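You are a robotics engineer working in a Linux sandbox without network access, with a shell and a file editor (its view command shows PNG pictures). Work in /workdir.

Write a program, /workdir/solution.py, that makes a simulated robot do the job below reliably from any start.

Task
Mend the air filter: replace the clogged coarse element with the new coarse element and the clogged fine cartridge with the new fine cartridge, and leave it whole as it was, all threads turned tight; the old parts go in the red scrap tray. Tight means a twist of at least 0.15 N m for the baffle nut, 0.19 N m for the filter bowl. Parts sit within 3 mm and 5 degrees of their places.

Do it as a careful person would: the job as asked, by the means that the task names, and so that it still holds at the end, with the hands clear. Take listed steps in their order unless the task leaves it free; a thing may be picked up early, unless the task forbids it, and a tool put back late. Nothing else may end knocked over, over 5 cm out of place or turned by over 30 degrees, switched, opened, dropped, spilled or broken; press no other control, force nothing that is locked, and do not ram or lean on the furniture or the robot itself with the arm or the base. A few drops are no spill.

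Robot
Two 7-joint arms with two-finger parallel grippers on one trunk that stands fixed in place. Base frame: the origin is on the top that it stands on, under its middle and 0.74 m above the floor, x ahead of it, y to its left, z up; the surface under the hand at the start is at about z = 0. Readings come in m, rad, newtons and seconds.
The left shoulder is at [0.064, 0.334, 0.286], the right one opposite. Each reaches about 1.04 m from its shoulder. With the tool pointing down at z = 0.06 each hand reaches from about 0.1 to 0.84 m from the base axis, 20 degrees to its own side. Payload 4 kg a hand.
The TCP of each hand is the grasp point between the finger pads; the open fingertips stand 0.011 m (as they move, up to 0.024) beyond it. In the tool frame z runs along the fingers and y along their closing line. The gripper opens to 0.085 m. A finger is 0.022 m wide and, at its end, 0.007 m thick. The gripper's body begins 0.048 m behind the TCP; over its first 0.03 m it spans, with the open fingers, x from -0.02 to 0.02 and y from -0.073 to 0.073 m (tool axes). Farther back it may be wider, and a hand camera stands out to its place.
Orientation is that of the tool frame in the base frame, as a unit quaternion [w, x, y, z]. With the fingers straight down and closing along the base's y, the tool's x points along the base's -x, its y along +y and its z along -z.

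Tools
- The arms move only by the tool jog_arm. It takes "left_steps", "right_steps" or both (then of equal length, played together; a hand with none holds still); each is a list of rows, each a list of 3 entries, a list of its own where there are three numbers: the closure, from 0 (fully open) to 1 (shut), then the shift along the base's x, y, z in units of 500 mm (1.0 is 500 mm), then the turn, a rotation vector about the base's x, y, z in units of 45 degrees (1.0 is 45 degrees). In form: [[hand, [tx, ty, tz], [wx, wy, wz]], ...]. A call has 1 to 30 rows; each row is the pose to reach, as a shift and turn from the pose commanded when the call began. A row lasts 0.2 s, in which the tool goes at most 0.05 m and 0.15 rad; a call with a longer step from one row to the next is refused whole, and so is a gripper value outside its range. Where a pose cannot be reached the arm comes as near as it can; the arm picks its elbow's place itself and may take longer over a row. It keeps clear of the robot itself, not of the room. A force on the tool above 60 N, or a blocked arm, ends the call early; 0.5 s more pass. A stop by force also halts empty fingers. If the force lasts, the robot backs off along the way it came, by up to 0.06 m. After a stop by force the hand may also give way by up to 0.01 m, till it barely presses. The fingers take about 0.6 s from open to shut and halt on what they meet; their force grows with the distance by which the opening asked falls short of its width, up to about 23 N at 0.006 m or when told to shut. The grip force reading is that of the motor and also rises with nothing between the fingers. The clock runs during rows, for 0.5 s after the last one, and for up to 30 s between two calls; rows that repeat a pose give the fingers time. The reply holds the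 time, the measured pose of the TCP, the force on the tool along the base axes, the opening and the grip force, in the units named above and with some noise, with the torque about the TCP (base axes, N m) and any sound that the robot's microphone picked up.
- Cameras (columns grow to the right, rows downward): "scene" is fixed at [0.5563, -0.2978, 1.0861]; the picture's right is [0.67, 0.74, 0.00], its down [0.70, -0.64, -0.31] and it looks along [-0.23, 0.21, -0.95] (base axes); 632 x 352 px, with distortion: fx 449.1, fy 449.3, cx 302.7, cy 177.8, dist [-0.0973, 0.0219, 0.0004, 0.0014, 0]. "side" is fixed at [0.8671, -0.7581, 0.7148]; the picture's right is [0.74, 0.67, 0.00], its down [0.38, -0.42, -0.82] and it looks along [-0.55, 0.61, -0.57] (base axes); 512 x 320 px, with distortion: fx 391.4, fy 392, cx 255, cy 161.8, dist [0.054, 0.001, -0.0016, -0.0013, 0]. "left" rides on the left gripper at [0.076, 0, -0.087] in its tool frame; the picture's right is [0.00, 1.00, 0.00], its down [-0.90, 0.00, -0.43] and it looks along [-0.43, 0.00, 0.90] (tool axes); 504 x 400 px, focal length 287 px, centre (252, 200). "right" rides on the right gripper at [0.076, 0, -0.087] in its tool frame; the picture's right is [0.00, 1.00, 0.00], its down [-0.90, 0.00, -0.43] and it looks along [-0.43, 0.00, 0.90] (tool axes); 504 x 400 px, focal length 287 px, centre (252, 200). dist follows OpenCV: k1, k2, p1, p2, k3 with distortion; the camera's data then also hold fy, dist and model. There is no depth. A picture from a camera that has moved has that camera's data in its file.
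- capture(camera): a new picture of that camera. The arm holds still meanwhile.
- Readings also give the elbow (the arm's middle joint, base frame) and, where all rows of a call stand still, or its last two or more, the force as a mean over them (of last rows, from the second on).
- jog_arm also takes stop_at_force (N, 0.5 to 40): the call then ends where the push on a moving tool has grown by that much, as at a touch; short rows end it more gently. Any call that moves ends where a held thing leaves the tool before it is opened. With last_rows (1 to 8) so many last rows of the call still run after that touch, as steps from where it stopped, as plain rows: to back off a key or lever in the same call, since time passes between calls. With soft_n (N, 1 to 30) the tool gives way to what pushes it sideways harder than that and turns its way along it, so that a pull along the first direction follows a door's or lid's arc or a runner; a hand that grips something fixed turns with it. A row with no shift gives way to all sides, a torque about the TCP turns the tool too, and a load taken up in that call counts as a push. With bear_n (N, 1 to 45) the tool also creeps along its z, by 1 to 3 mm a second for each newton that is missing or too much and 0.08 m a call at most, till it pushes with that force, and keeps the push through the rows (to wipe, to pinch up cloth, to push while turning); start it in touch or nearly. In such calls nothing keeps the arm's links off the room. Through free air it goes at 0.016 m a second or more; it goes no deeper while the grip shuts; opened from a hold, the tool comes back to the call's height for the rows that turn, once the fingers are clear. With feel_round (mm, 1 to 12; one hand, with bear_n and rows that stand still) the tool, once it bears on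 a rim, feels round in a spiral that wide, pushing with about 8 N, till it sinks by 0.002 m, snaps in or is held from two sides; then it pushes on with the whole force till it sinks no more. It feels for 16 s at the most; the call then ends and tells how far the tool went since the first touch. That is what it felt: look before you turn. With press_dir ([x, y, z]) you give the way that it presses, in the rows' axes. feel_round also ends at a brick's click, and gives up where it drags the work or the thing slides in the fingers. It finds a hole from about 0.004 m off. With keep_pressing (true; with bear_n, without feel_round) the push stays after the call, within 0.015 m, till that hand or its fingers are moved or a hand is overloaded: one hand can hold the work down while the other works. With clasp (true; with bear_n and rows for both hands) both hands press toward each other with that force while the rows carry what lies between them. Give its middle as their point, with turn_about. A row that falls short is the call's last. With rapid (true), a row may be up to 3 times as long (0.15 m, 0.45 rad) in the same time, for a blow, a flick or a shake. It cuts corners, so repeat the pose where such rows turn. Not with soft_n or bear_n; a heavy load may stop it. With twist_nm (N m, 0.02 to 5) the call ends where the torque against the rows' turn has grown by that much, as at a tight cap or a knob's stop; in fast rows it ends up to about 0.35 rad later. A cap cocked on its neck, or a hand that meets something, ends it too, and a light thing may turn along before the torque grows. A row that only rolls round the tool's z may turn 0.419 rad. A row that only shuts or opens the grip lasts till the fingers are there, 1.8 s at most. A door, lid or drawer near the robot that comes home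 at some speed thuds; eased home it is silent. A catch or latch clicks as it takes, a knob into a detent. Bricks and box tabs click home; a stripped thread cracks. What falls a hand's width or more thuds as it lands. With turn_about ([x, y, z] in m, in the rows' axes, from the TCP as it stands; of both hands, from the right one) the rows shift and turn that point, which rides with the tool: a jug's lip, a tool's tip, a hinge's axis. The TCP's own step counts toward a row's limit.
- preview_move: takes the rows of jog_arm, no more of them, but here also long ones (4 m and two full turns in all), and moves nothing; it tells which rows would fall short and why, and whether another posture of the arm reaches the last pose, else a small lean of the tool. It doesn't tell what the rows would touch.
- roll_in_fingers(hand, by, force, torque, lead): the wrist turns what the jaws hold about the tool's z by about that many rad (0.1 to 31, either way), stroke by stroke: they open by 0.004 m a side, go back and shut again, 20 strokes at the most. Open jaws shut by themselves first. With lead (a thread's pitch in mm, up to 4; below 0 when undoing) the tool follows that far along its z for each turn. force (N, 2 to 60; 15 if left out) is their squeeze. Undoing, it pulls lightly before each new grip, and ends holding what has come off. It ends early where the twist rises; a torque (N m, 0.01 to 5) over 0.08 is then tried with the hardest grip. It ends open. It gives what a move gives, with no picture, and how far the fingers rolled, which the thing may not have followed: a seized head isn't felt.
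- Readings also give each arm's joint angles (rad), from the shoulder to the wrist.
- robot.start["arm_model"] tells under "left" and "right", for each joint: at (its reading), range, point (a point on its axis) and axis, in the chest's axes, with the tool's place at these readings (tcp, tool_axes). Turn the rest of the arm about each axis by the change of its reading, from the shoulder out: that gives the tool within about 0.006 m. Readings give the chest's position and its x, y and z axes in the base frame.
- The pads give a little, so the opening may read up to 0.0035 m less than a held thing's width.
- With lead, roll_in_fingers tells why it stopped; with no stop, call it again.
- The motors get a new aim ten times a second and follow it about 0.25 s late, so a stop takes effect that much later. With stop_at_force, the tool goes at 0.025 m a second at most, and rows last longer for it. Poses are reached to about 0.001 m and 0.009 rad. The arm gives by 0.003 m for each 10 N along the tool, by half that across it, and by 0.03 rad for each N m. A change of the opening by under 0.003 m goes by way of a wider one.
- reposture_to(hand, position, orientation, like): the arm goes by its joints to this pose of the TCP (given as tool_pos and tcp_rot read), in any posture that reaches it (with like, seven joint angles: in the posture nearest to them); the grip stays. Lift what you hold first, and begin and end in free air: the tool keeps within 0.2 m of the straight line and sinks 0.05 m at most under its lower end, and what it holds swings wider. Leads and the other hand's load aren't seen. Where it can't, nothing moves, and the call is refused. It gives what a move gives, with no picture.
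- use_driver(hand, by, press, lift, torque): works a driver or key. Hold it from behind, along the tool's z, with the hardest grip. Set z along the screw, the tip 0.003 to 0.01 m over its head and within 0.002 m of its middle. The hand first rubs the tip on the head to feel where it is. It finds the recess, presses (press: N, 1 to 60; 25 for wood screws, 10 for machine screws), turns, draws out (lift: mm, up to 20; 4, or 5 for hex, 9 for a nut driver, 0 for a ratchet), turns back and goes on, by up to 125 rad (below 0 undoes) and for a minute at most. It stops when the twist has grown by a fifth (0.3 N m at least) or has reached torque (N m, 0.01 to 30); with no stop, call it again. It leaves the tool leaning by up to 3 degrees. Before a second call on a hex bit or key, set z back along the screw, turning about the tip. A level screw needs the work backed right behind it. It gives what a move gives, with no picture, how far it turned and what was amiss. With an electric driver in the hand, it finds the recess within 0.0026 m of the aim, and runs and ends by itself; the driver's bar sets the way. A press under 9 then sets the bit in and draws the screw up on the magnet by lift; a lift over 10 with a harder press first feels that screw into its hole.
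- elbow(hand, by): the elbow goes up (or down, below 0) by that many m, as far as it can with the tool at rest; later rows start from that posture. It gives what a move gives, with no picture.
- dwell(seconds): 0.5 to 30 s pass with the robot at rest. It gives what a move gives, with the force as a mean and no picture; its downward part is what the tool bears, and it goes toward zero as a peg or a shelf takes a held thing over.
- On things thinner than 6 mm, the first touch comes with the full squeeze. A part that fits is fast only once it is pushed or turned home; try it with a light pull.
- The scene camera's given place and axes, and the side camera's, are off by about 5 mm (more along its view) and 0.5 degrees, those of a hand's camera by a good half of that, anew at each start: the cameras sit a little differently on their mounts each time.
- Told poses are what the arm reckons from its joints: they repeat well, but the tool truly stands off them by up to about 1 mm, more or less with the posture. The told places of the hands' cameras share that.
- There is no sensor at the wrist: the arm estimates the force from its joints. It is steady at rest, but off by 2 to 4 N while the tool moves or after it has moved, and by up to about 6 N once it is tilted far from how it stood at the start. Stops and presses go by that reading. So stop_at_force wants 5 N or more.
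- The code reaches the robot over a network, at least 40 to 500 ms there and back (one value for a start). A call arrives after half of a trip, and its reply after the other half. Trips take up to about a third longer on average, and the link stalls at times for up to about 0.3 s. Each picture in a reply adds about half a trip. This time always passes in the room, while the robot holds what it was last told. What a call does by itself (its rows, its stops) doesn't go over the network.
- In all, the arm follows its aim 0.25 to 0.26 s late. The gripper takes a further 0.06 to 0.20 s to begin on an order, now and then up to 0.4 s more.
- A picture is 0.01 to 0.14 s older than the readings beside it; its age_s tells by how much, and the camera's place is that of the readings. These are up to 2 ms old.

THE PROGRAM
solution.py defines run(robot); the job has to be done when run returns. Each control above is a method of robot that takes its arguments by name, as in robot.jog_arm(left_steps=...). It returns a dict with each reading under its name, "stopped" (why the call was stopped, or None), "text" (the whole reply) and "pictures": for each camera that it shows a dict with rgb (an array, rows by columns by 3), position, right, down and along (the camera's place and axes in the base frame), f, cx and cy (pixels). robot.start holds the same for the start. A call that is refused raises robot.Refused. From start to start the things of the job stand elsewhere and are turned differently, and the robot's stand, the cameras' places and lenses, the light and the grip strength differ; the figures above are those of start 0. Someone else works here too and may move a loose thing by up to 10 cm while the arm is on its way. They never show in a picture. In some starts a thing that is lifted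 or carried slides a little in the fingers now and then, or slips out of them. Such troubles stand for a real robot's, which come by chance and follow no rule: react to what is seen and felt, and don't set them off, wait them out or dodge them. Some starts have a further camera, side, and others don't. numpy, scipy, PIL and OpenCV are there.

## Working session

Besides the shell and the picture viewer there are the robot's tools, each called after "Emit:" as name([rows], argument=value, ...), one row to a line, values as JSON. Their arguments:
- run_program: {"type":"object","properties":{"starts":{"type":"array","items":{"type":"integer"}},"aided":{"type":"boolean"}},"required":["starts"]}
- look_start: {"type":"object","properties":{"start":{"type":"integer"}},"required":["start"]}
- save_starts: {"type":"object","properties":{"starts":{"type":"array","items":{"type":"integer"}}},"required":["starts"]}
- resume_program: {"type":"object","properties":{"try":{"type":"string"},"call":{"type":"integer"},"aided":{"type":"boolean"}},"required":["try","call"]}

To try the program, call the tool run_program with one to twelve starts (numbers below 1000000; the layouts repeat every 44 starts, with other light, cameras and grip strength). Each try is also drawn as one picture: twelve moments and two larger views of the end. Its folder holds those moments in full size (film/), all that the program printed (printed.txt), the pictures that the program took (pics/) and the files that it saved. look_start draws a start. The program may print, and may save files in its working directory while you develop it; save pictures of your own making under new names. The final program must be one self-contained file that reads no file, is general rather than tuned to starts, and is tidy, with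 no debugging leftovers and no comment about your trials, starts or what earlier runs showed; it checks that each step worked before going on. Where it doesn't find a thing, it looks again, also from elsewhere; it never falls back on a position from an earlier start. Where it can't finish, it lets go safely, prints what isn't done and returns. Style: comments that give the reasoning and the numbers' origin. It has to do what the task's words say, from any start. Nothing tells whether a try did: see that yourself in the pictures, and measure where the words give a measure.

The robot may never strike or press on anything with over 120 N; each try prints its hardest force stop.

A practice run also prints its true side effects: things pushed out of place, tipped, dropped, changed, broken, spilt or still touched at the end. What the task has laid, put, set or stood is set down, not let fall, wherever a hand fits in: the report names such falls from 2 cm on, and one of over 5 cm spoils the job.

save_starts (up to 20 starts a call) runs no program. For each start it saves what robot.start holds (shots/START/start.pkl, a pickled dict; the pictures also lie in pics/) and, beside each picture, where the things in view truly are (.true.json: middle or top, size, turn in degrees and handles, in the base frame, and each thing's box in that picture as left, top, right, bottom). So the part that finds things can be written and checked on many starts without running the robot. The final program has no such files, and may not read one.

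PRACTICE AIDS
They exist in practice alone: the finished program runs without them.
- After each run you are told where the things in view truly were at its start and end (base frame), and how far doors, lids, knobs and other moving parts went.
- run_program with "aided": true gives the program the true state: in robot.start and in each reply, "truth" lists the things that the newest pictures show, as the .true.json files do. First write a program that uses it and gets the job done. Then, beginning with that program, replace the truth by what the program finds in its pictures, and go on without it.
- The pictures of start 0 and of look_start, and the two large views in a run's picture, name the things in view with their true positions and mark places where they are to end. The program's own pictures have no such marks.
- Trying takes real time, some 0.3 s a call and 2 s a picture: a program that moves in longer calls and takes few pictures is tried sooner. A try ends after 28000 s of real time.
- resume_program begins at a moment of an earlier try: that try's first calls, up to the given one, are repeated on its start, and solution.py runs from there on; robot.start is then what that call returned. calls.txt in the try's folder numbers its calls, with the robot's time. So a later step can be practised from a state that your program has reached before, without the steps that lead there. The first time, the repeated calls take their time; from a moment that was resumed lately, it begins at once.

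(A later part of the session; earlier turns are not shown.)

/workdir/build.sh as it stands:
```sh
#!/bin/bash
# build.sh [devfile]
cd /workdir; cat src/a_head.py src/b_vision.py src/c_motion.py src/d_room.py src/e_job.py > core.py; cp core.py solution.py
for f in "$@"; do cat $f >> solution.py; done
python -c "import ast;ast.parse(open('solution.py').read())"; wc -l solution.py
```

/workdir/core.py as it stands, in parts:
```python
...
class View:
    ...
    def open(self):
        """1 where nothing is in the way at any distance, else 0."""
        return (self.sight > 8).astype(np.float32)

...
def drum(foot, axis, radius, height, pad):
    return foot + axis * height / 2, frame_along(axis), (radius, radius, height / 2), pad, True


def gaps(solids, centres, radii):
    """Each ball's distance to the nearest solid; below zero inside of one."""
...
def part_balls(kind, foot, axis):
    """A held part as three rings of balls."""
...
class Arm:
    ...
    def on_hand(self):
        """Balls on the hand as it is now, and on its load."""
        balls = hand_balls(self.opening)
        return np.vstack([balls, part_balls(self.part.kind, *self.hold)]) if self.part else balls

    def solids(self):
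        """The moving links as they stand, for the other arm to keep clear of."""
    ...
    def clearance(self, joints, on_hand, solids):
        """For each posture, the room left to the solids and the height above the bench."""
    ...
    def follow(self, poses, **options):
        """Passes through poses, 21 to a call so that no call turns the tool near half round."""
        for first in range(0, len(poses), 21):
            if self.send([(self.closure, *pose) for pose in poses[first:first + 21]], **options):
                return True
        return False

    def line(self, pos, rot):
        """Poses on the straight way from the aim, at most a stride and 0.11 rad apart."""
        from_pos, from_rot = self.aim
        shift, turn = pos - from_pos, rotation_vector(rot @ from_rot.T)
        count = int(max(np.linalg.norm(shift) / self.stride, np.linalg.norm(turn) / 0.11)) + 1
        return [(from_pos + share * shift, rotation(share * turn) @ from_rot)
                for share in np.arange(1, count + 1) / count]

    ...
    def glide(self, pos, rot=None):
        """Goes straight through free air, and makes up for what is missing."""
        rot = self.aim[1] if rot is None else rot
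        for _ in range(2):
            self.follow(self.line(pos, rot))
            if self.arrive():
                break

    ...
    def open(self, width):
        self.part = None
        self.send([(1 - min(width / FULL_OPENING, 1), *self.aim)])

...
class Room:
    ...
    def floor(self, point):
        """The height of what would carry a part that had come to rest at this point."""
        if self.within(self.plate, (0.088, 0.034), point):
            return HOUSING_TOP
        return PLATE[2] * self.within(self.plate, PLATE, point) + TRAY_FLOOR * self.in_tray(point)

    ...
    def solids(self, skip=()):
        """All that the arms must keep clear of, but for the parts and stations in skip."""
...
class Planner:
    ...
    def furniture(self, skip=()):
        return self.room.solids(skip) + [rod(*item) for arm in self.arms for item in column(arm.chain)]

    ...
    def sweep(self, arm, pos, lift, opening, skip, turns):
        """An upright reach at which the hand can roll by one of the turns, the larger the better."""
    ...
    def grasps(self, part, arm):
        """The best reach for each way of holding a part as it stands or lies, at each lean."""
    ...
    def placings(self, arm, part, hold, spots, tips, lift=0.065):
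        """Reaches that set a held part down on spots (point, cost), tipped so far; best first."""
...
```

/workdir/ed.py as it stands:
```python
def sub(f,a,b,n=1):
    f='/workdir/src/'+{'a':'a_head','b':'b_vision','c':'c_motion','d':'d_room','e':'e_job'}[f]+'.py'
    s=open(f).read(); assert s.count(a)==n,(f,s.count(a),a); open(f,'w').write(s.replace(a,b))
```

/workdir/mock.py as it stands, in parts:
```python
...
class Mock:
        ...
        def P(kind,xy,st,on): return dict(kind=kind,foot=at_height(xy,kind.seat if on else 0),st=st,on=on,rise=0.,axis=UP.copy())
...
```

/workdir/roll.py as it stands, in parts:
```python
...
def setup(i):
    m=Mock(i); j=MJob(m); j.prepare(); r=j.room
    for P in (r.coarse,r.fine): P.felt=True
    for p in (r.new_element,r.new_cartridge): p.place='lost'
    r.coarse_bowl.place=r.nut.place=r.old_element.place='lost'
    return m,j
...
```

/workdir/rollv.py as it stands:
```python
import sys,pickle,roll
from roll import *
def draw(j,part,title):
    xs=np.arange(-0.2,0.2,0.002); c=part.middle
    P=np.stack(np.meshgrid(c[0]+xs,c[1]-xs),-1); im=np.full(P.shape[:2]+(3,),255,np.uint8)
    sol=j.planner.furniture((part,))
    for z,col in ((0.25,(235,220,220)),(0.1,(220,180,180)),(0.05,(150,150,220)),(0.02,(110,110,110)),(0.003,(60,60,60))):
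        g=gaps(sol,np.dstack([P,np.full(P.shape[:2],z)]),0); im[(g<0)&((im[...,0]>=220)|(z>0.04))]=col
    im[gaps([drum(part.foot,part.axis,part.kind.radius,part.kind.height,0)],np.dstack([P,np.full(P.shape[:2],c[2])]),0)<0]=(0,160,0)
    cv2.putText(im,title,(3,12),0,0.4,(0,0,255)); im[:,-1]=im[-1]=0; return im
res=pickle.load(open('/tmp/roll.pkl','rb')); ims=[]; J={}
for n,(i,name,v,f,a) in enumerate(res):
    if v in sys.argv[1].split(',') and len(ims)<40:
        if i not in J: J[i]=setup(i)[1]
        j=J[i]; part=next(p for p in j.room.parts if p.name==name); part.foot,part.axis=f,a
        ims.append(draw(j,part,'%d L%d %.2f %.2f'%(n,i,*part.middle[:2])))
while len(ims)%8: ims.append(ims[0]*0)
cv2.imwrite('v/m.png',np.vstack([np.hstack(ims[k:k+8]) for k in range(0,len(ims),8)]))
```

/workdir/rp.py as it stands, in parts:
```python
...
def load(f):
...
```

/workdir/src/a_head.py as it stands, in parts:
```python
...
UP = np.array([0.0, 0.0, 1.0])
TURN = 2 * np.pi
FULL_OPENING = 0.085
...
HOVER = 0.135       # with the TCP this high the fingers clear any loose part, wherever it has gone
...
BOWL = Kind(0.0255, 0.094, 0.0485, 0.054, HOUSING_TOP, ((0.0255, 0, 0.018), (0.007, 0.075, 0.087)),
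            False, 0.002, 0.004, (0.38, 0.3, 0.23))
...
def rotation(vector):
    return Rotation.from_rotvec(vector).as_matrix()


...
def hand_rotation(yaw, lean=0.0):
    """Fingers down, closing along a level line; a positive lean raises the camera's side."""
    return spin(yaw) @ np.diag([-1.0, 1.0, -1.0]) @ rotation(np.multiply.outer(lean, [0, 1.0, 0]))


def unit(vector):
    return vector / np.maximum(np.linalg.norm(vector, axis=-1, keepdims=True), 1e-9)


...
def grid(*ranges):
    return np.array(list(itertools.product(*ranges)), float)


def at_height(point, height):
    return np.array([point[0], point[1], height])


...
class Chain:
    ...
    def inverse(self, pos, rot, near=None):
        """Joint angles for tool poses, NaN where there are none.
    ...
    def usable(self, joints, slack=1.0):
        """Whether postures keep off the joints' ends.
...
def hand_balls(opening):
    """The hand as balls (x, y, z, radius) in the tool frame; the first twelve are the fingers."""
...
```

```bash
cd /workdir; cat > t_wide.py <<'E'
import roll,pickle,collections,multiprocessing,io,contextlib
from roll import *
def rate2(pl,arm,pos,rot,back,on_hand,skip,slack):
    chain=arm.chain; sol=pl.solids(arm,skip); n=len(pos); ok=np.zeros(n,bool); room_=np.full(n,-1.)
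    # cheap hand-only test first
    c=on_hand[:,:3]@rot.transpose(0,2,1)+pos[:,None]
    g=np.flatnonzero((gaps(sol,c,on_hand[:,3]).min(axis=1)+slack>0)&((c[...,2]-on_hand[:,3]).min(axis=1)>-0.001))
    if not len(g): return ok,room_
    low=chain.inverse(pos[g],rot[g]); u=chain.usable(low); g,low=g[u],low[u]
    if not len(g): return ok,room_
    high=chain.inverse(pos[g]+back[g],rot[g],low); u=chain.usable(high); g,low,high=g[u],low[u],high[u]
    if not len(g): return ok,room_
    way=np.linspace(low,high,6).reshape(-1,7)
    room,height=(v.reshape(6,-1) for v in arm.clearance(way,on_hand,sol))
    ok[g]=((room+slack*np.array([[1],[1],[.7],[.4],[0],[0]])>0)&(height>-0.001)).all(axis=0); room_[g]=room.min(axis=0)
    return ok,room_
def wide(j,part):
    pl,kind=j.planner,part.kind; level=j.room.floor(part.middle); heading=np.arctan2(part.axis[1],part.axis[0])
    balls=part_balls(kind,part.foot,part.axis)
    slack=np.clip(0.006-gaps(pl.furniture((part,)),balls[:,:3],balls[:,3]).min(),0,0.016)
    body=[drum(part.foot,part.axis,kind.radius,kind.height,0)]
    out=set()
    al={BOWL:(0.04,0.028,0.052,0.012,0.066)}.get(kind,kind.height*np.array([.5,.35,.65,.2,.8]))
    for tag,width,alongs in [('side',kind.width,al)]+([('plug',0.014,(0.088,))] if kind is BOWL else []):
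      G=grid((0,0.3,-0.3,0.6,-0.6,0.8,-0.8,1.0,-1.0,1.2,1.4),(0,np.pi),range(len(alongs)),(0,0.25,-0.25,0.45,-0.45,0.7,-0.7),(0,1,2))
      lean,yaw,w,rl,way=G.T
      rot=rotation(np.outer(rl,part.axis))@hand_rotation(heading+yaw,lean)
      pos=part.foot+np.outer(np.array(alongs)[w.astype(int)],part.axis)
      pos[:,2]=np.maximum(pos[:,2],level+0.003+0.006*np.cos(lean)+0.012*np.abs(np.sin(lean)))
      pos-=0.017*rot[:,:,2]
      d=unit(np.where(way[:,None]==0,UP,np.where(way[:,None]==1,unit(UP-rot[:,:,2]),-rot[:,:,2])))
      back=d*np.minimum(np.maximum(HOVER-pos[:,2],0.07)/np.maximum(d[:,2],0.1),0.13)[:,None]
      hb=hand_balls(width+0.012)
      palm=hb[12:,:3]@rot.transpose(0,2,1)+pos[:,None]; fit=gaps(body,palm,hb[12:,3]).min(axis=1)>0.002
      fit&=~((rl!=0)&(way<2)&(tag=='side'))
      for arm in j.arms:
        ok,room=rate2(pl,arm,pos,rot,back,hb,(part,),slack)
        for k in np.flatnonzero(ok&fit): out.add((tag,abs(lean[k])>1 or lean[k]==-1,w[k]>2,abs(rl[k]),way[k]))
    return out
def work(i):
    with contextlib.redirect_stdout(io.StringIO()): m,j=setup(i)
    o=[]
    for n,(ii,name,v,f,a) in enumerate(res):
        if ii==i and v=='none':
            part=next(p for p in j.room.parts if p.name==name); part.foot,part.axis,part.place=f,a,'bench'
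            o.append((n,name,wide(j,part))); part.place='lost'
    return o
res=pickle.load(open('/tmp/roll.pkl','rb'))
if __name__=='__main__':
    with multiprocessing.Pool(2) as P: R=sum(P.map(work,range(44)),[])
    pickle.dump(R,open('/tmp/wide.pkl','wb'))
    F={'any':lambda t:1,'side':lambda t:t[0]=='side','side noroll':lambda t:t[0]=='side' and t[3]==0,'side noroll up':lambda t:t[0]=='side' and t[3]==0 and t[4]==0,
       'side roll<=.45':lambda t:t[0]=='side' and t[3]<0.5,'side roll<=.25':lambda t:t[0]=='side' and t[3]<0.3,'side no biglean':lambda t:t[0]=='side' and not t[1],'side no ends':lambda t:t[0]=='side' and not t[2],
       'side no half':lambda t:t[0]=='side' and t[4]!=1,'side no biglean, ends':lambda t:t[0]=='side' and not t[1] and not t[2],'plug':lambda t:t[0]=='plug','plug noroll up':lambda t:t[0]=='plug' and t[3]==0 and t[4]==0}
    print(collections.Counter(x[1] for x in R))
    for k,f in F.items(): print(k,dict(collections.Counter(x[1] for x in R if any(map(f,x[2])))))
E
time python t_wide.py
```

```text
Counter({"coarse filter's bowl": 85, 'new element': 12, 'new cartridge': 7})
any {"coarse filter's bowl": 85, 'new element': 4, 'new cartridge': 4}
side {"coarse filter's bowl": 81, 'new element': 4, 'new cartridge': 4}
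side noroll {"coarse filter's bowl": 29, 'new element': 2, 'new cartridge': 2}
side noroll up {"coarse filter's bowl": 24, 'new element': 1, 'new cartridge': 1}
side roll<=.45 {"coarse filter's bowl": 80, 'new element': 4, 'new cartridge': 4}
side roll<=.25 {"coarse filter's bowl": 54, 'new element': 4, 'new cartridge': 4}
side no biglean {"coarse filter's bowl": 81, 'new element': 4, 'new cartridge': 4}
side no ends {"coarse filter's bowl": 73, 'new element': 3, 'new cartridge': 2}
side no half {"coarse filter's bowl": 81, 'new element': 4, 'new cartridge': 4}
side no biglean, ends {"coarse filter's bowl": 73, 'new element': 3, 'new cartridge': 2}
plug {"coarse filter's bowl": 85}
plug noroll up {"coarse filter's bowl": 75}
real	1m0.966s
user	1m42.694s
sys	0m8.227s
```

```bash
cd /workdir; python - <<'E'
import pickle
res=pickle.load(open('/tmp/roll.pkl','rb')); R=pickle.load(open('/tmp/wide.pkl','rb'))
for n,name,o in R:
    if not any(t[0]=='side' and t[3]<0.5 for t in o): res[n]=res[n][:2]+('still',)+res[n][3:]
pickle.dump(res,open('/tmp/roll.pkl','wb'))
E
python rollv.py still
```

```text
(no output)
```

View /workdir/v/m.png

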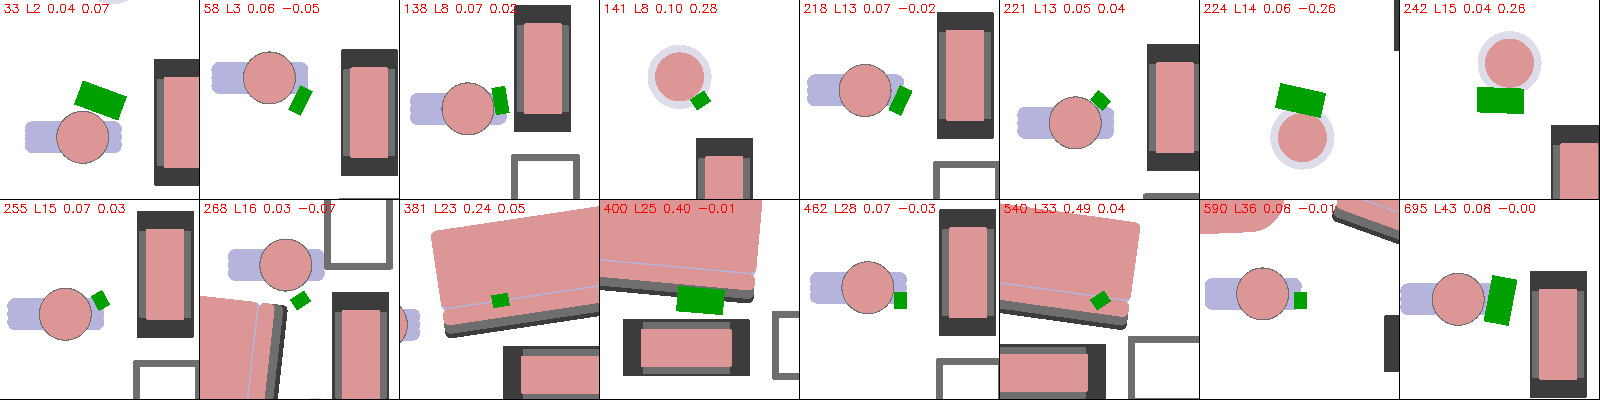

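```bash
cd /workdir; for d in runs/031_* runs/032_*; do echo "$d $(grep -c ':repo' $d/log.txt) $(grep ':repo' $d/log.txt | grep -cE 'o0\.0(48|25|26|27|28|30)')"; done; grep -B1 -h ':repo' runs/032_start34/log.txt runs/031_start2201/log.txt | cut -c1-150 | head -60
```

```text
runs/031_start2200 64 8
runs/031_start2201 32 14
runs/031_start2202 22 11
runs/031_start2203 28 18
runs/031_start2204 19 10
runs/031_start2205 34 18
runs/031_start2206 25 9
runs/031_start2232 25 18
runs/032_start34  0
  1    3.6 jog_arm<open<approach<prepare cpu2 l p(0.4393 0.1350 0.3372) y-0.00 tl0.000 o0.0665 F(0 -0 0) T0.05 q3 -0.61 q7 2.49 n1
  2   11.4 drive<go<make_way<travel r:repo p(0.1116 -0.5235 0.4397) y-2.86 tl0.006 o0.0851 F(-1 0 -2) T-0.01 q3 0.06 q7 1.58
  3   12.2 jog_arm<glide<drive<go r p(0.1112 -0.5232 0.4402) y-2.85 tl0.009 o0.0851 F(-1 1 -2) T0.11 q3 0.04 q7 1.57 n1
  4   16.2 drive<go<travel<approach l:repo p(0.2062 -0.0081 0.1972) y0.59 tl0.003 o0.0665 F(1 0 2) T0.01 q3 0.01 q7 1.39
--
 21   77.7 jog_arm<probe<take_off<remove l p(0.2000 -0.0178 0.1967) y2.55 tl0.008 o0.0486 F(1 -0 -1) T-0.10 q3 0.60 q7 -0.35 n4
 22   82.0 drive<go<travel<set_down l:repo p(0.3401 0.2203 0.1185) y3.14 tl0.004 o0.0486 F(1 -2 1) T0.01 q3 -0.00 q7 -0.37
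--
   SPOT new element right [0.088 0.151 0.017] [0. 0. 1.] true ([0.09, 0.148, 0.017], 0) err [-2.  3.  0.]
 76  263.4 drive<go<travel<approach r:repo p(0.0881 0.1512 0.1351) y-1.05 tl0.004 o0.0479 F(-0 -1 -0) T0.04 q3 -0.03 q7 0.57
--
 87  285.1 jog_arm<open<approach<fetch r p(0.1163 0.1258 0.1595) y-1.57 tl0.004 o0.0475 F(1 2 -0) T0.00 q3 0.07 q7 0.16 n1
 88  291.3 drive<go<make_way<travel l:repo p(-0.0490 0.7363 0.4402) y0.29 tl0.002 o0.0422 F(0 -1 1) T0.01 q3 0.07 q7 -1.58
--
   SPOT new element left [0.257 0.138 0.017] [0. 0. 1.] true ([0.261, 0.137, 0.017], 0) err [-4.  1.  0.]
122  360.3 drive<go<travel<approach l:repo p(0.2572 0.1380 0.1344) y-2.75 tl0.004 o0.0502 F(-1 0 1) T-0.02 q3 -0.02 q7 -1.17
--
127  372.1 jog_arm<glide<grasp<fetch l p(0.2571 0.1380 0.1002) y1.97 tl0.010 o0.0251 F(1 -0 -1) T0.12 q3 -0.58 q7 -0.03 n4
128  375.2 drive<go<travel<insert l:repo p(0.1999 -0.0181 0.1956) y1.97 tl0.000 o0.0251 F(1 0 2) T-0.05 q3 -0.04 q7 -0.03
129  376.3 drive<go<travel<insert l:repo p(0.1999 -0.0180 0.1654) y1.97 tl0.000 o0.0251 F(-0 -0 2) T0.09 q3 -0.04 q7 -0.03
--
143  402.2 jog_arm<glide<grasp<fetch l p(0.0406 -0.1593 0.0868) y-0.40 tl0.003 o0.0300 F(-1 -1 1) T-0.08 q3 -0.68 q7 1.43 n4
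144  405.7 drive<go<make_way<travel r:repo p(0.4237 -0.5404 0.4398) y2.61 tl0.004 o0.0410 F(-0 0 -1) T0.19 q3 0.02 q7 0.00
145  406.5 jog_arm<glide<drive<go r p(0.4226 -0.5397 0.4403) y2.61 tl0.006 o0.0410 F(-1 0 -1) T0.17 q3 0.02 q7 0.01 n1
146  408.0 drive<go<travel<insert l:repo p(0.0410 -0.1595 0.1769) y-0.40 tl0.003 o0.0300 F(-0 -1 0) T-0.04 q3 -0.70 q7 1.55
147  415.6 drive<go<travel<insert l:repo p(0.2003 -0.0179 0.2125) y2.75 tl0.002 o0.0300 F(1 -1 1) T-0.02 q3 0.00 q7 -0.79
148  417.0 drive<go<travel<insert l:repo p(0.1997 -0.0178 0.1518) y2.75 tl0.002 o0.0300 F(0 -1 1) T0.04 q3 -0.01 q7 -0.80
--
186  550.6 jog_arm<open<approach<take_off l p(0.1993 -0.0182 0.1531) y0.88 tl0.004 o0.0665 F(-0 -1 2) T-0.10 q3 -0.55 q7 0.78 n1
187  552.0 drive<go<travel<approach l:repo p(0.1994 -0.0182 0.2134) y0.88 tl0.004 o0.0665 F(1 -1 2) T-0.06 q3 -0.56 q7 0.87
188  555.1 drive<go<travel<approach l:repo p(0.1991 -0.1218 0.1970) y0.20 tl0.002 o0.0665 F(-0 0 1) T-0.01 q3 -0.05 q7 1.66
--
199  607.2 jog_arm<probe<take_off<remove l p(0.1997 -0.1222 0.1970) y2.94 tl0.004 o0.0486 F(-0 -0 0) T-0.12 q3 0.76 q7 -0.69 n4
200  608.6 drive<go<travel<set_down l:repo p(0.1989 -0.1226 0.2579) y2.94 tl0.004 o0.0486 F(0 0 1) T0.00 q3 0.74 q7 -0.76
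201  611.4 drive<go<travel<set_down l:repo p(0.0396 -0.1603 0.1186) y2.36 tl0.002 o0.0486 F(0 0 1) T-0.05 q3 -0.00 q7 -0.83
--
   SPOT new cartridge left [ 0.323 -0.181  0.014] [0.42 0.91 0.  ] true ([0.323, -0.182, 0.014], 90) err [0. 1. 0.]
266  728.9 drive<go<travel<approach l:repo p(0.3265 -0.1732 0.1347) y1.14 tl0.601 o0.0505 F(-0 1 0) T0.16 q3 -0.05 q7 1.84
--
274  751.6 capture<look<look_around<set_down capture {'camera': 'left'}
275  754.9 drive<go<travel<set_down l:repo p(0.3543 0.3538 0.1026) y-1.18 tl0.970 o0.0274 F(-1 -0 -1) T0.17 q3 0.01 q7 -0.10
--
289  781.0 jog_arm<glide<grasp<fetch l p(0.3570 0.3425 0.1042) y1.37 tl0.000 o0.0277 F(-1 -1 1) T-0.12 q3 -0.69 q7 1.30 n4
290  782.7 drive<go<travel<insert l:repo p(0.3564 0.3421 0.1645) y1.38 tl0.006 o0.0277 F(-1 -1 0) T-0.08 q3 -0.68 q7 1.56
291  788.3 drive<go<travel<insert l:repo p(0.1996 -0.1219 0.1579) y0.79 tl0.002 o0.0277 F(1 0 -0) T0.07 q3 -0.06 q7 1.06
--
307  816.7 jog_arm<glide<grasp<fetch l p(0.0416 -0.1591 0.1142) y-0.40 tl0.006 o0.0486 F(0 0 0) T-0.06 q3 -0.46 q7 1.62 n3
308  817.8 drive<go<travel<insert l:repo p(0.0419 -0.1600 0.1445) y-0.40 tl0.004 o0.0486 F(0 1 0) T-0.01 q3 -0.48 q7 1.64
309  822.5 drive<go<travel<insert l:repo p(0.1999 -0.1222 0.2265) y1.57 tl0.003 o0.0483 F(-0 -0 0) T-0.07 q3 -0.03 q7 0.29
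310  823.6 drive<go<travel<insert l:repo p(0.1999 -0.1223 0.1968) y1.57 tl0.003 o0.0483 F(0 -0 1) T0.00 q3 0.02 q7 0.31
--
341  913.7 jog_arm<glide<grasp<fetch l p(0.3400 0.2217 0.1144) y2.95 tl0.003 o0.0483 F(-0 -0 1) T-0.07 q3 0.53 q7 0.15 n3
342  916.5 drive<go<travel<insert l:repo p(0.2256 0.0024 0.1843) y2.59 tl0.008 o0.0000 F(-0 -1 2) T-0.01 q3 0.04 q7 -0.52 STOP stopped (left hand): th
--
   SPOT coarse filter's bowl right False False true ([0.466, -0.612, 0.025], 92) err False
357  943.1 drive<go<make_way<travel r:repo p(0.1122 -0.5236 0.4408) y0.23 tl0.003 o0.0414 F(-0 1 -1) T0.08 q3 0.01 q7 -1.60
--
   SPOT coarse filter's bowl side [0.24  0.306 0.047] [0. 0. 1.] true ([0.466, -0.612, 0.025], 92) err [-226.  918.   22.]
367  958.6 drive<go<travel<visit l:repo p(0.2407 0.2663 0.1598) y-2.36 tl0.002 o0.0498 F(0 0 3) T-0.03 q3 0.11 q7 -1.12
--grep: runs/032_start34/log.txt: No such file or directory
grep: runs/032_start34/log.txt: No such file or directory
grep: runs/032_start34/log.txt: No such file or directory
```

```bash
cd /workdir; python - <<'E'
from ed import sub
# ---- arm
sub('c','''        self.aim = self.pos, self.rot

    @property
    def pos(self):''','''        self.aim = self.pos, self.rot
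        self.way_out = UP           # the direction in which the hand leaves where it is

    @property
    def pos(self):''')
sub('c','''    def probe(self, height, force):
        """Goes slowly up or down to a height. Tells whether a touch ended the move before that."""
        pos, rot = self.aim
        return self.follow(self.line(at_height(pos, height), rot), stop_at_force=force,
                           expected="as much as was asked")

    def rise(self, height):
        """Goes up towards a height, as far as it can."""
        try:
            self.probe(height, 20)
''','''    def feel_to(self, pos, force):
        """Goes slowly to a place. Tells whether a touch ended the move before that."""
        return self.follow(self.line(pos, self.aim[1]), stop_at_force=force,
                           expected="as much as was asked")

    def probe(self, height, force):
        return self.feel_to(at_height(self.aim[0], height), force)

    def back_out(self, distance):
        """Goes back the way it came, as far as it can."""
        try:
            self.feel_to(self.aim[0] + distance * self.way_out, 20)
''')
sub('c','''        joints = self.joints
        dense =''','''        joints, self.way_out = self.joints, UP
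        dense =''')
# ---- planner
sub('d','''    """A pose to work at, which the hand enters and leaves straight up and down."""''','''    """A pose to work at, which the hand enters and leaves along a straight line."""''')
sub('d','''    lift: float             # how far above it the hand arrives''','''    lift: np.ndarray        # from it to where the hand arrives''')
sub('d','''        return self.pos + self.lift * UP
''','''        return self.pos + self.lift
''')
sub('d','''        pos, chain = np.broadcast_to(pos, (len(rot), 3)), arm.chain
        low = chain.inverse(pos, rot)
        high, cost = low.copy(), np.full(len(low), np.inf)
        good = chain.usable(low)
        if good.any():
            above = pos + np.multiply.outer(lift, UP)
            high[good] = chain.inverse(above[good], rot[good], low[good])
            good &= chain.usable(high)
        if good.any():
            way = np.linspace(low[good], high[good], 4).reshape(-1, 7)
            room, height = (value.reshape(4, -1)
                            for value in arm.clearance(way, on_hand, self.solids(arm, skip)))
            clear = ((room + slack * np.array([[1], [1], [0.5], [0]]) > 0) & (height > -0.001)).all(axis=0)
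            cost[good] = np.where(clear, 3 * np.maximum(1 - room.min(axis=0) / 0.025, 0) ** 2
''','''        pos, chain, solids = np.broadcast_to(pos, (len(rot), 3)), arm.chain, self.solids(arm, skip)
        (high, low), cost = np.full((2, len(rot), 7), np.nan), np.full(len(rot), np.inf)
        hand = on_hand[:, :3] @ rot.transpose(0, 2, 1) + pos[:, None]
        good = gaps(solids, hand, on_hand[:, 3]).min(axis=1) + slack > 0
        if good.any():
            low[good] = chain.inverse(pos[good], rot[good])
            good &= chain.usable(low)
        if good.any():
            high[good] = chain.inverse((pos + lift)[good], rot[good], low[good])
            good &= chain.usable(high)
        if good.any():
            way = np.linspace(low[good], high[good], 4).reshape(-1, 7)
            room, height = (value.reshape(4, -1) for value in arm.clearance(way, on_hand, solids))
            clear = (room + slack * np.array([[1], [1], [0.5], [0]]) > 0) & (height > -0.001)
            cost[good] = np.where(clear.all(axis=0),
                                  3 * np.maximum(1 - room.min(axis=0) / 0.025, 0) ** 2
''')
sub('d','''        count = 32
        rot = hand_rotation''','''        count, lift = 32, height * UP
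        rot = hand_rotation''')
sub('d','''def sweep(self, arm, pos, lift, opening, skip, turns):''','''def sweep(self, arm, pos, height, opening, skip, turns):''')
sub('d','''    def grasps(self, part, arm):
        """The best reach for each way of holding a part as it stands or lies, at each lean."""
        kind, level = part.kind, self.room.floor(part.middle)
        leans = (0, 0.3, -0.3, 0.6, -0.6, 0.8, -0.8, 1.0)
        heading = np.arctan2(part.axis[1], part.axis[0])
        # A way is the yaws that will do, and the points on the part that will do, the best first.
        if part.lying:
            points = part.foot + np.outer((1, 0.7, 1.3), part.axis * min(kind.height / 2, 0.04))
            ways = [([heading], points), ([heading + np.pi], points)]
            if kind.height < FULL_OPENING - 0.02:   # end to end, if it has rolled against something
                ways.append(([heading - np.pi / 2, heading + np.pi / 2],
                             part.middle + np.outer((0, 0.005, -0.005), np.cross(UP, part.axis))))
        else:
            ways = [(np.arange(24) * TURN / 24, [at_height(part.foot, level + kind.grip - 0.017)])]
''','''    def grasps(self, part, arm, cramped=False):
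        """The best reach for each way of holding a part as it stands or lies, at each lean.

        In a cramped place the hand comes in along its fingers, and may be rolled round a lying part.
        """
        kind, level = part.kind, self.room.floor(part.middle)
        leans = (0, 0.3, -0.3, 0.6, -0.6, 0.8, -0.8, 1.0) + cramped * (-1.0,)
        heading = np.arctan2(part.axis[1], part.axis[0])
        # A way is the yaws and rolls that will do, and the points on the part, the best first.
        if part.lying:
            shares, rolls = (1, 0.7, 1.3) + cramped * (0.4, 1.6), (0,) + cramped * (-0.45, -0.25, 0.25, 0.45)
            points = part.foot + np.outer(shares, part.axis * min(kind.height / 2, 0.04))
            ways = [([heading], rolls, points), ([heading + np.pi], rolls, points)]
            if kind.height < FULL_OPENING - 0.02:   # end to end, if it has rolled against something
                ways.append(([heading - np.pi / 2, heading + np.pi / 2], [0],
                             part.middle + np.outer((0, 0.005, -0.005), np.cross(UP, part.axis))))
        else:
            ways = [(np.arange(24) * TURN / 24, [0], [at_height(part.foot, level + kind.grip - 0.017)])]
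''')
sub('d','''        for yaws, points in ways:
            lean, yaw, which = grid(leans, yaws, range(len(points))).T
            rot, pos = hand_rotation(yaw, lean), np.array(points)[which.astype(int)]
''','''        for yaws, rolls, points in ways:
            lean, yaw, roll, which = grid(leans, yaws, rolls, range(len(points))).T
            rot = rotation(np.outer(roll, part.axis)) @ hand_rotation(yaw, lean)
            pos = np.array(points)[which.astype(int)]
''')
sub('d','''            best, lift, span = {}, np.maximum(HOVER - pos[:, 2], 0.07), part.span(rot[0])
''','''            way_out = -rot[:, :, 2] if cramped else UP[None]
            lift = way_out * np.clip((HOVER - pos[:, 2:]) / way_out[:, 2:], 0.07, 0.13)
            best, span = {}, part.span(rot[0])
''')
sub('d','''                cost += 2 * np.abs(lean) + 80 * (0.022 - spare) + (span != kind.width) + (which > 0)
''','''                cost += (2 * np.abs(lean) + 3 * np.abs(roll) + 80 * (0.022 - spare)
                         + (span != kind.width) + (which > 0) + (which > 2))
''')
sub('d','''    def placings(self, arm, part, hold, spots, tips, lift=0.065):''','''    def placings(self, arm, part, hold, spots, tips, lift=0.065 * UP):''')
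sub('d','''spots, tips, 0.055):''','''spots, tips, 0.055 * UP):''')
sub('d','''        grasps = sorted((reach for arm in self.arms for reach in self.grasps(part, arm)),
                        key=lambda reach: reach.cost + 1.5 * (reach.arm is not taker))
''','''        grasps = []
        for cramped in (False, True):
            if all(reach.cost > 4 for reach in grasps):
                grasps += [reach for arm in self.arms for reach in self.grasps(part, arm, cramped)]
        grasps.sort(key=lambda reach: reach.cost + 1.5 * (reach.arm is not taker))
''')
# ---- job
sub('e','''        arm = reach.arm
        if arm.probe(reach.pos[2], 10) and arm.probe(reach.pos[2], 10):''','''        arm = reach.arm
        arm.way_out = unit(reach.lift)
        if arm.feel_to(reach.pos, 10) and arm.feel_to(reach.pos, 10):''')
sub('e','''arm.glide(reach.pos + 0.06 * UP)''','''arm.glide(reach.pos + 0.06 * arm.way_out)''')
sub('e','''arm.rise(min(arm.pos[2] + 0.09, 0.21))''','''arm.back_out(min(0.09, 0.21 - arm.pos[2]))''')
sub('e','''arm.rise(arm.pos[2] + 0.09)''','''arm.back_out(0.09)''')
E
./build.sh; time python roll.py
```

```text
2138 solution.py
coarse filter's bowl {'tight': 76, 'ok': 252, 'off': 19, 'none': 5}
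new cartridge {'off': 12, 'tight': 41, 'ok': 120, 'none': 3}
new element {'ok': 110, 'off': 19, 'tight': 41, 'none': 6}
real	1m22.862s
user	2m27.954s
sys	0m5.902s
```

```bash
cd /workdir; (python fuzz.py '[(i,s) for s in range(100,104) for i in range(0,44,2)]' > f1.txt 2>&1 &  python fuzz.py '[(i,s) for s in range(100,104) for i in range(1,44,2)]' > f2.txt 2>&1; wait) ; cat f1.txt f2.txt | grep -c OK; cat f1.txt f2.txt | grep -v 'nset 0' | cut -c1-260
```

```text
167
BAD 12 100 coarse filter's bowl lying  lost xy [ 0.435 -0.02 ] h 0.01 uv [0.06 0.08] t 40 cpu 2 fall 0.000 grips 0 nset 8 Setback: no hand can get at the coarse filter's bowl | Setback: no hand can get at the coarse filter's bowl
BAD 20 100 clogged element lying  lost xy [0.334 0.06 ] h 2.50 uv [-0.04  0.16] t 16 cpu 2 fall 0.000 grips 0 nset 8 Setback: no hand can get at the clogged element | Setback: no hand can get at the clogged element
OK  12 101 new element lying touch filter xy [0.12  0.297] h 0.31 uv [-0.25  0.4 ] t 151 cpu 23 fall 0.000 grips 4 nset 3 Setback: the right arm has no free way to [0.17 0.31 0.14] | Setback: the right arm has no free way to [0.17 0.31 0.14]
OK  34 101 new cartridge lying  filter xy [0.508 0.107] h 2.89 uv [0.14 0.21] t 101 cpu 7 fall 0.000 grips 3 nset 1 Setback: the right arm has no free way to [0.5  0.11 0.14] | Setback: the right arm has no free way to [0.5  0.11 0.14]
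OK  42 101 coarse filter's bowl lying  filter xy [ 0.086 -0.079] h 3.52 uv [ 0.11 -0.11] t 186 cpu 3 fall 0.000 grips 11 nset 1 Setback: the right arm has no free way to [0.04 0.16 0.14] | Setback: the right arm has no free way to [0.04 0.16 0.14]
BAD 6 102 clogged cartridge lying  lost xy [-0.036 -0.059] h 5.62 uv [ 0.14 -0.19] t 72 cpu 3 fall 0.000 grips 0 nset 8 Setback: no hand can get at the clogged cartridge | Setback: no hand can get at the clogged cartridge
BAD 8 102 clogged element lying  lost xy [0.073 0.012] h 3.21 uv [ 0.07 -0.08] t 35 cpu 2 fall 0.000 grips 0 nset 8 Setback: no hand can get at the clogged element | Setback: no hand can get at the clogged element
BAD 20 102 clogged cartridge lying  bench xy [0.321 0.269] h 3.81 uv [-0.05  0.37] t 6 cpu 23 fall 0.000 grips 0 nset 8 Setback: the right arm has no free way to [0.31 0.28 0.14] | Setback: the left arm has no free way to [0.36 0.3  0.14]
OK  22 103 new element lying touch filter xy [ 0.447 -0.033] h 2.92 uv [0.08 0.07] t 121 cpu 7 fall 0.000 grips 4 nset 1 Setback: the right arm has no free way to [ 0.45 -0.03  0.14] | Setback: the right arm has no free way to [ 0.45 -0.03  0.14]
BAD 24 103 new cartridge flip touch lost xy [0.132 0.047] h 3.77 uv [-0.02 -0.07] t 34 cpu 3 fall 0.000 grips 0 nset 8 Setback: no hand can get at the new cartridge | Setback: no hand can get at the new cartridge
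BAD 26 103 new cartridge flip  hand xy [ 0.379 -0.182] h 1.30 uv [ 0.01 -0.08] t 67 cpu 4 fall 0.000 grips 2 nset 8 Setback: there is no place for the new cartridge | Setback: there is no place for the new cartridge
BAD 5 100 coarse filter's bowl lying touch lost xy [ 0.933 -0.083] h 4.98 uv [0.56 0.02] t 36 cpu 2 fall 0.000 grips 0 nset 8 Setback: no hand can get at the coarse filter's bowl | Setback: no hand can get at the coarse filter's bowl
OK  11 100 clogged element lying touch tray xy [ 0.423 -0.027] h 4.52 uv [0.05 0.07] t 32 cpu 6 fall 0.000 grips 1 nset 1 Setback: the right arm has no free way to [ 0.42 -0.02  0.14] | Setback: the right arm has no free way to [ 0.42 -0.02  0.14]
OK  11 101 clogged cartridge lying touch tray xy [0.539 0.066] h 5.16 uv [0.17 0.17] t 37 cpu 6 fall 0.000 grips 1 nset 1 Setback: the right arm has no free way to [0.54 0.06 0.14] | Setback: the right arm has no free way to [0.54 0.06 0.14]
OK  25 101 clogged cartridge lying  tray xy [0.322 0.312] h 3.45 uv [-0.05  0.41] t 57 cpu 21 fall 0.000 grips 1 nset 3 Setback: the right arm has no free way to [0.32 0.31 0.14] | Setback: the right arm has no free way to [0.32 0.31 0.14]
OK  27 101 new element lying  filter xy [0.177 0.338] h 0.40 uv [-0.31 -0.02] t 125 cpu 2 fall 0.000 grips 3 nset 1 Setback: the left arm has no free way to [ 0.33 -0.13  0.09] | Setback: the left arm has no free way to [ 0.33 -0.13  0.09]
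OK  13 102 coarse filter's bowl lying  filter xy [ 0.096 -0.055] h 0.54 uv [ 0.09 -0.1 ] t 162 cpu 2 fall 0.000 grips 10 nset 1 Setback: the right arm has no free way to [-0.03  0.17  0.1 ] | Setback: the right arm has no free way to [-0.03  0.17  0.1 ]
OK  5 103 coarse filter's bowl lying  filter xy [ 0.38  -0.285] h 1.64 uv [ 0.01 -0.18] t 163 cpu 4 fall 0.000 grips 8 nset 1 Setback: the left arm has no free way to [ 0.38 -0.28  0.14] | Setback: the left arm has no free way to [ 0.38 -0.28  0.14]
OK  21 103 new cartridge lying  filter xy [0.165 0.028] h 4.76 uv [-0.2   0.13] t 117 cpu 4 fall 0.000 grips 4 nset 2 Setback: the left arm has no free way to [ 0.14 -0.06  0.13] | Setback: the left arm has no free way to [ 0.14 -0.06  0.13]
BAD 25 103 clogged cartridge flip  lost xy [0.12  0.293] h 0.91 uv [-0.25  0.39] t 76 cpu 2 fall 0.000 grips 0 nset 8 Setback: no hand can get at the clogged cartridge | Setback: no hand can get at the clogged cartridge
```

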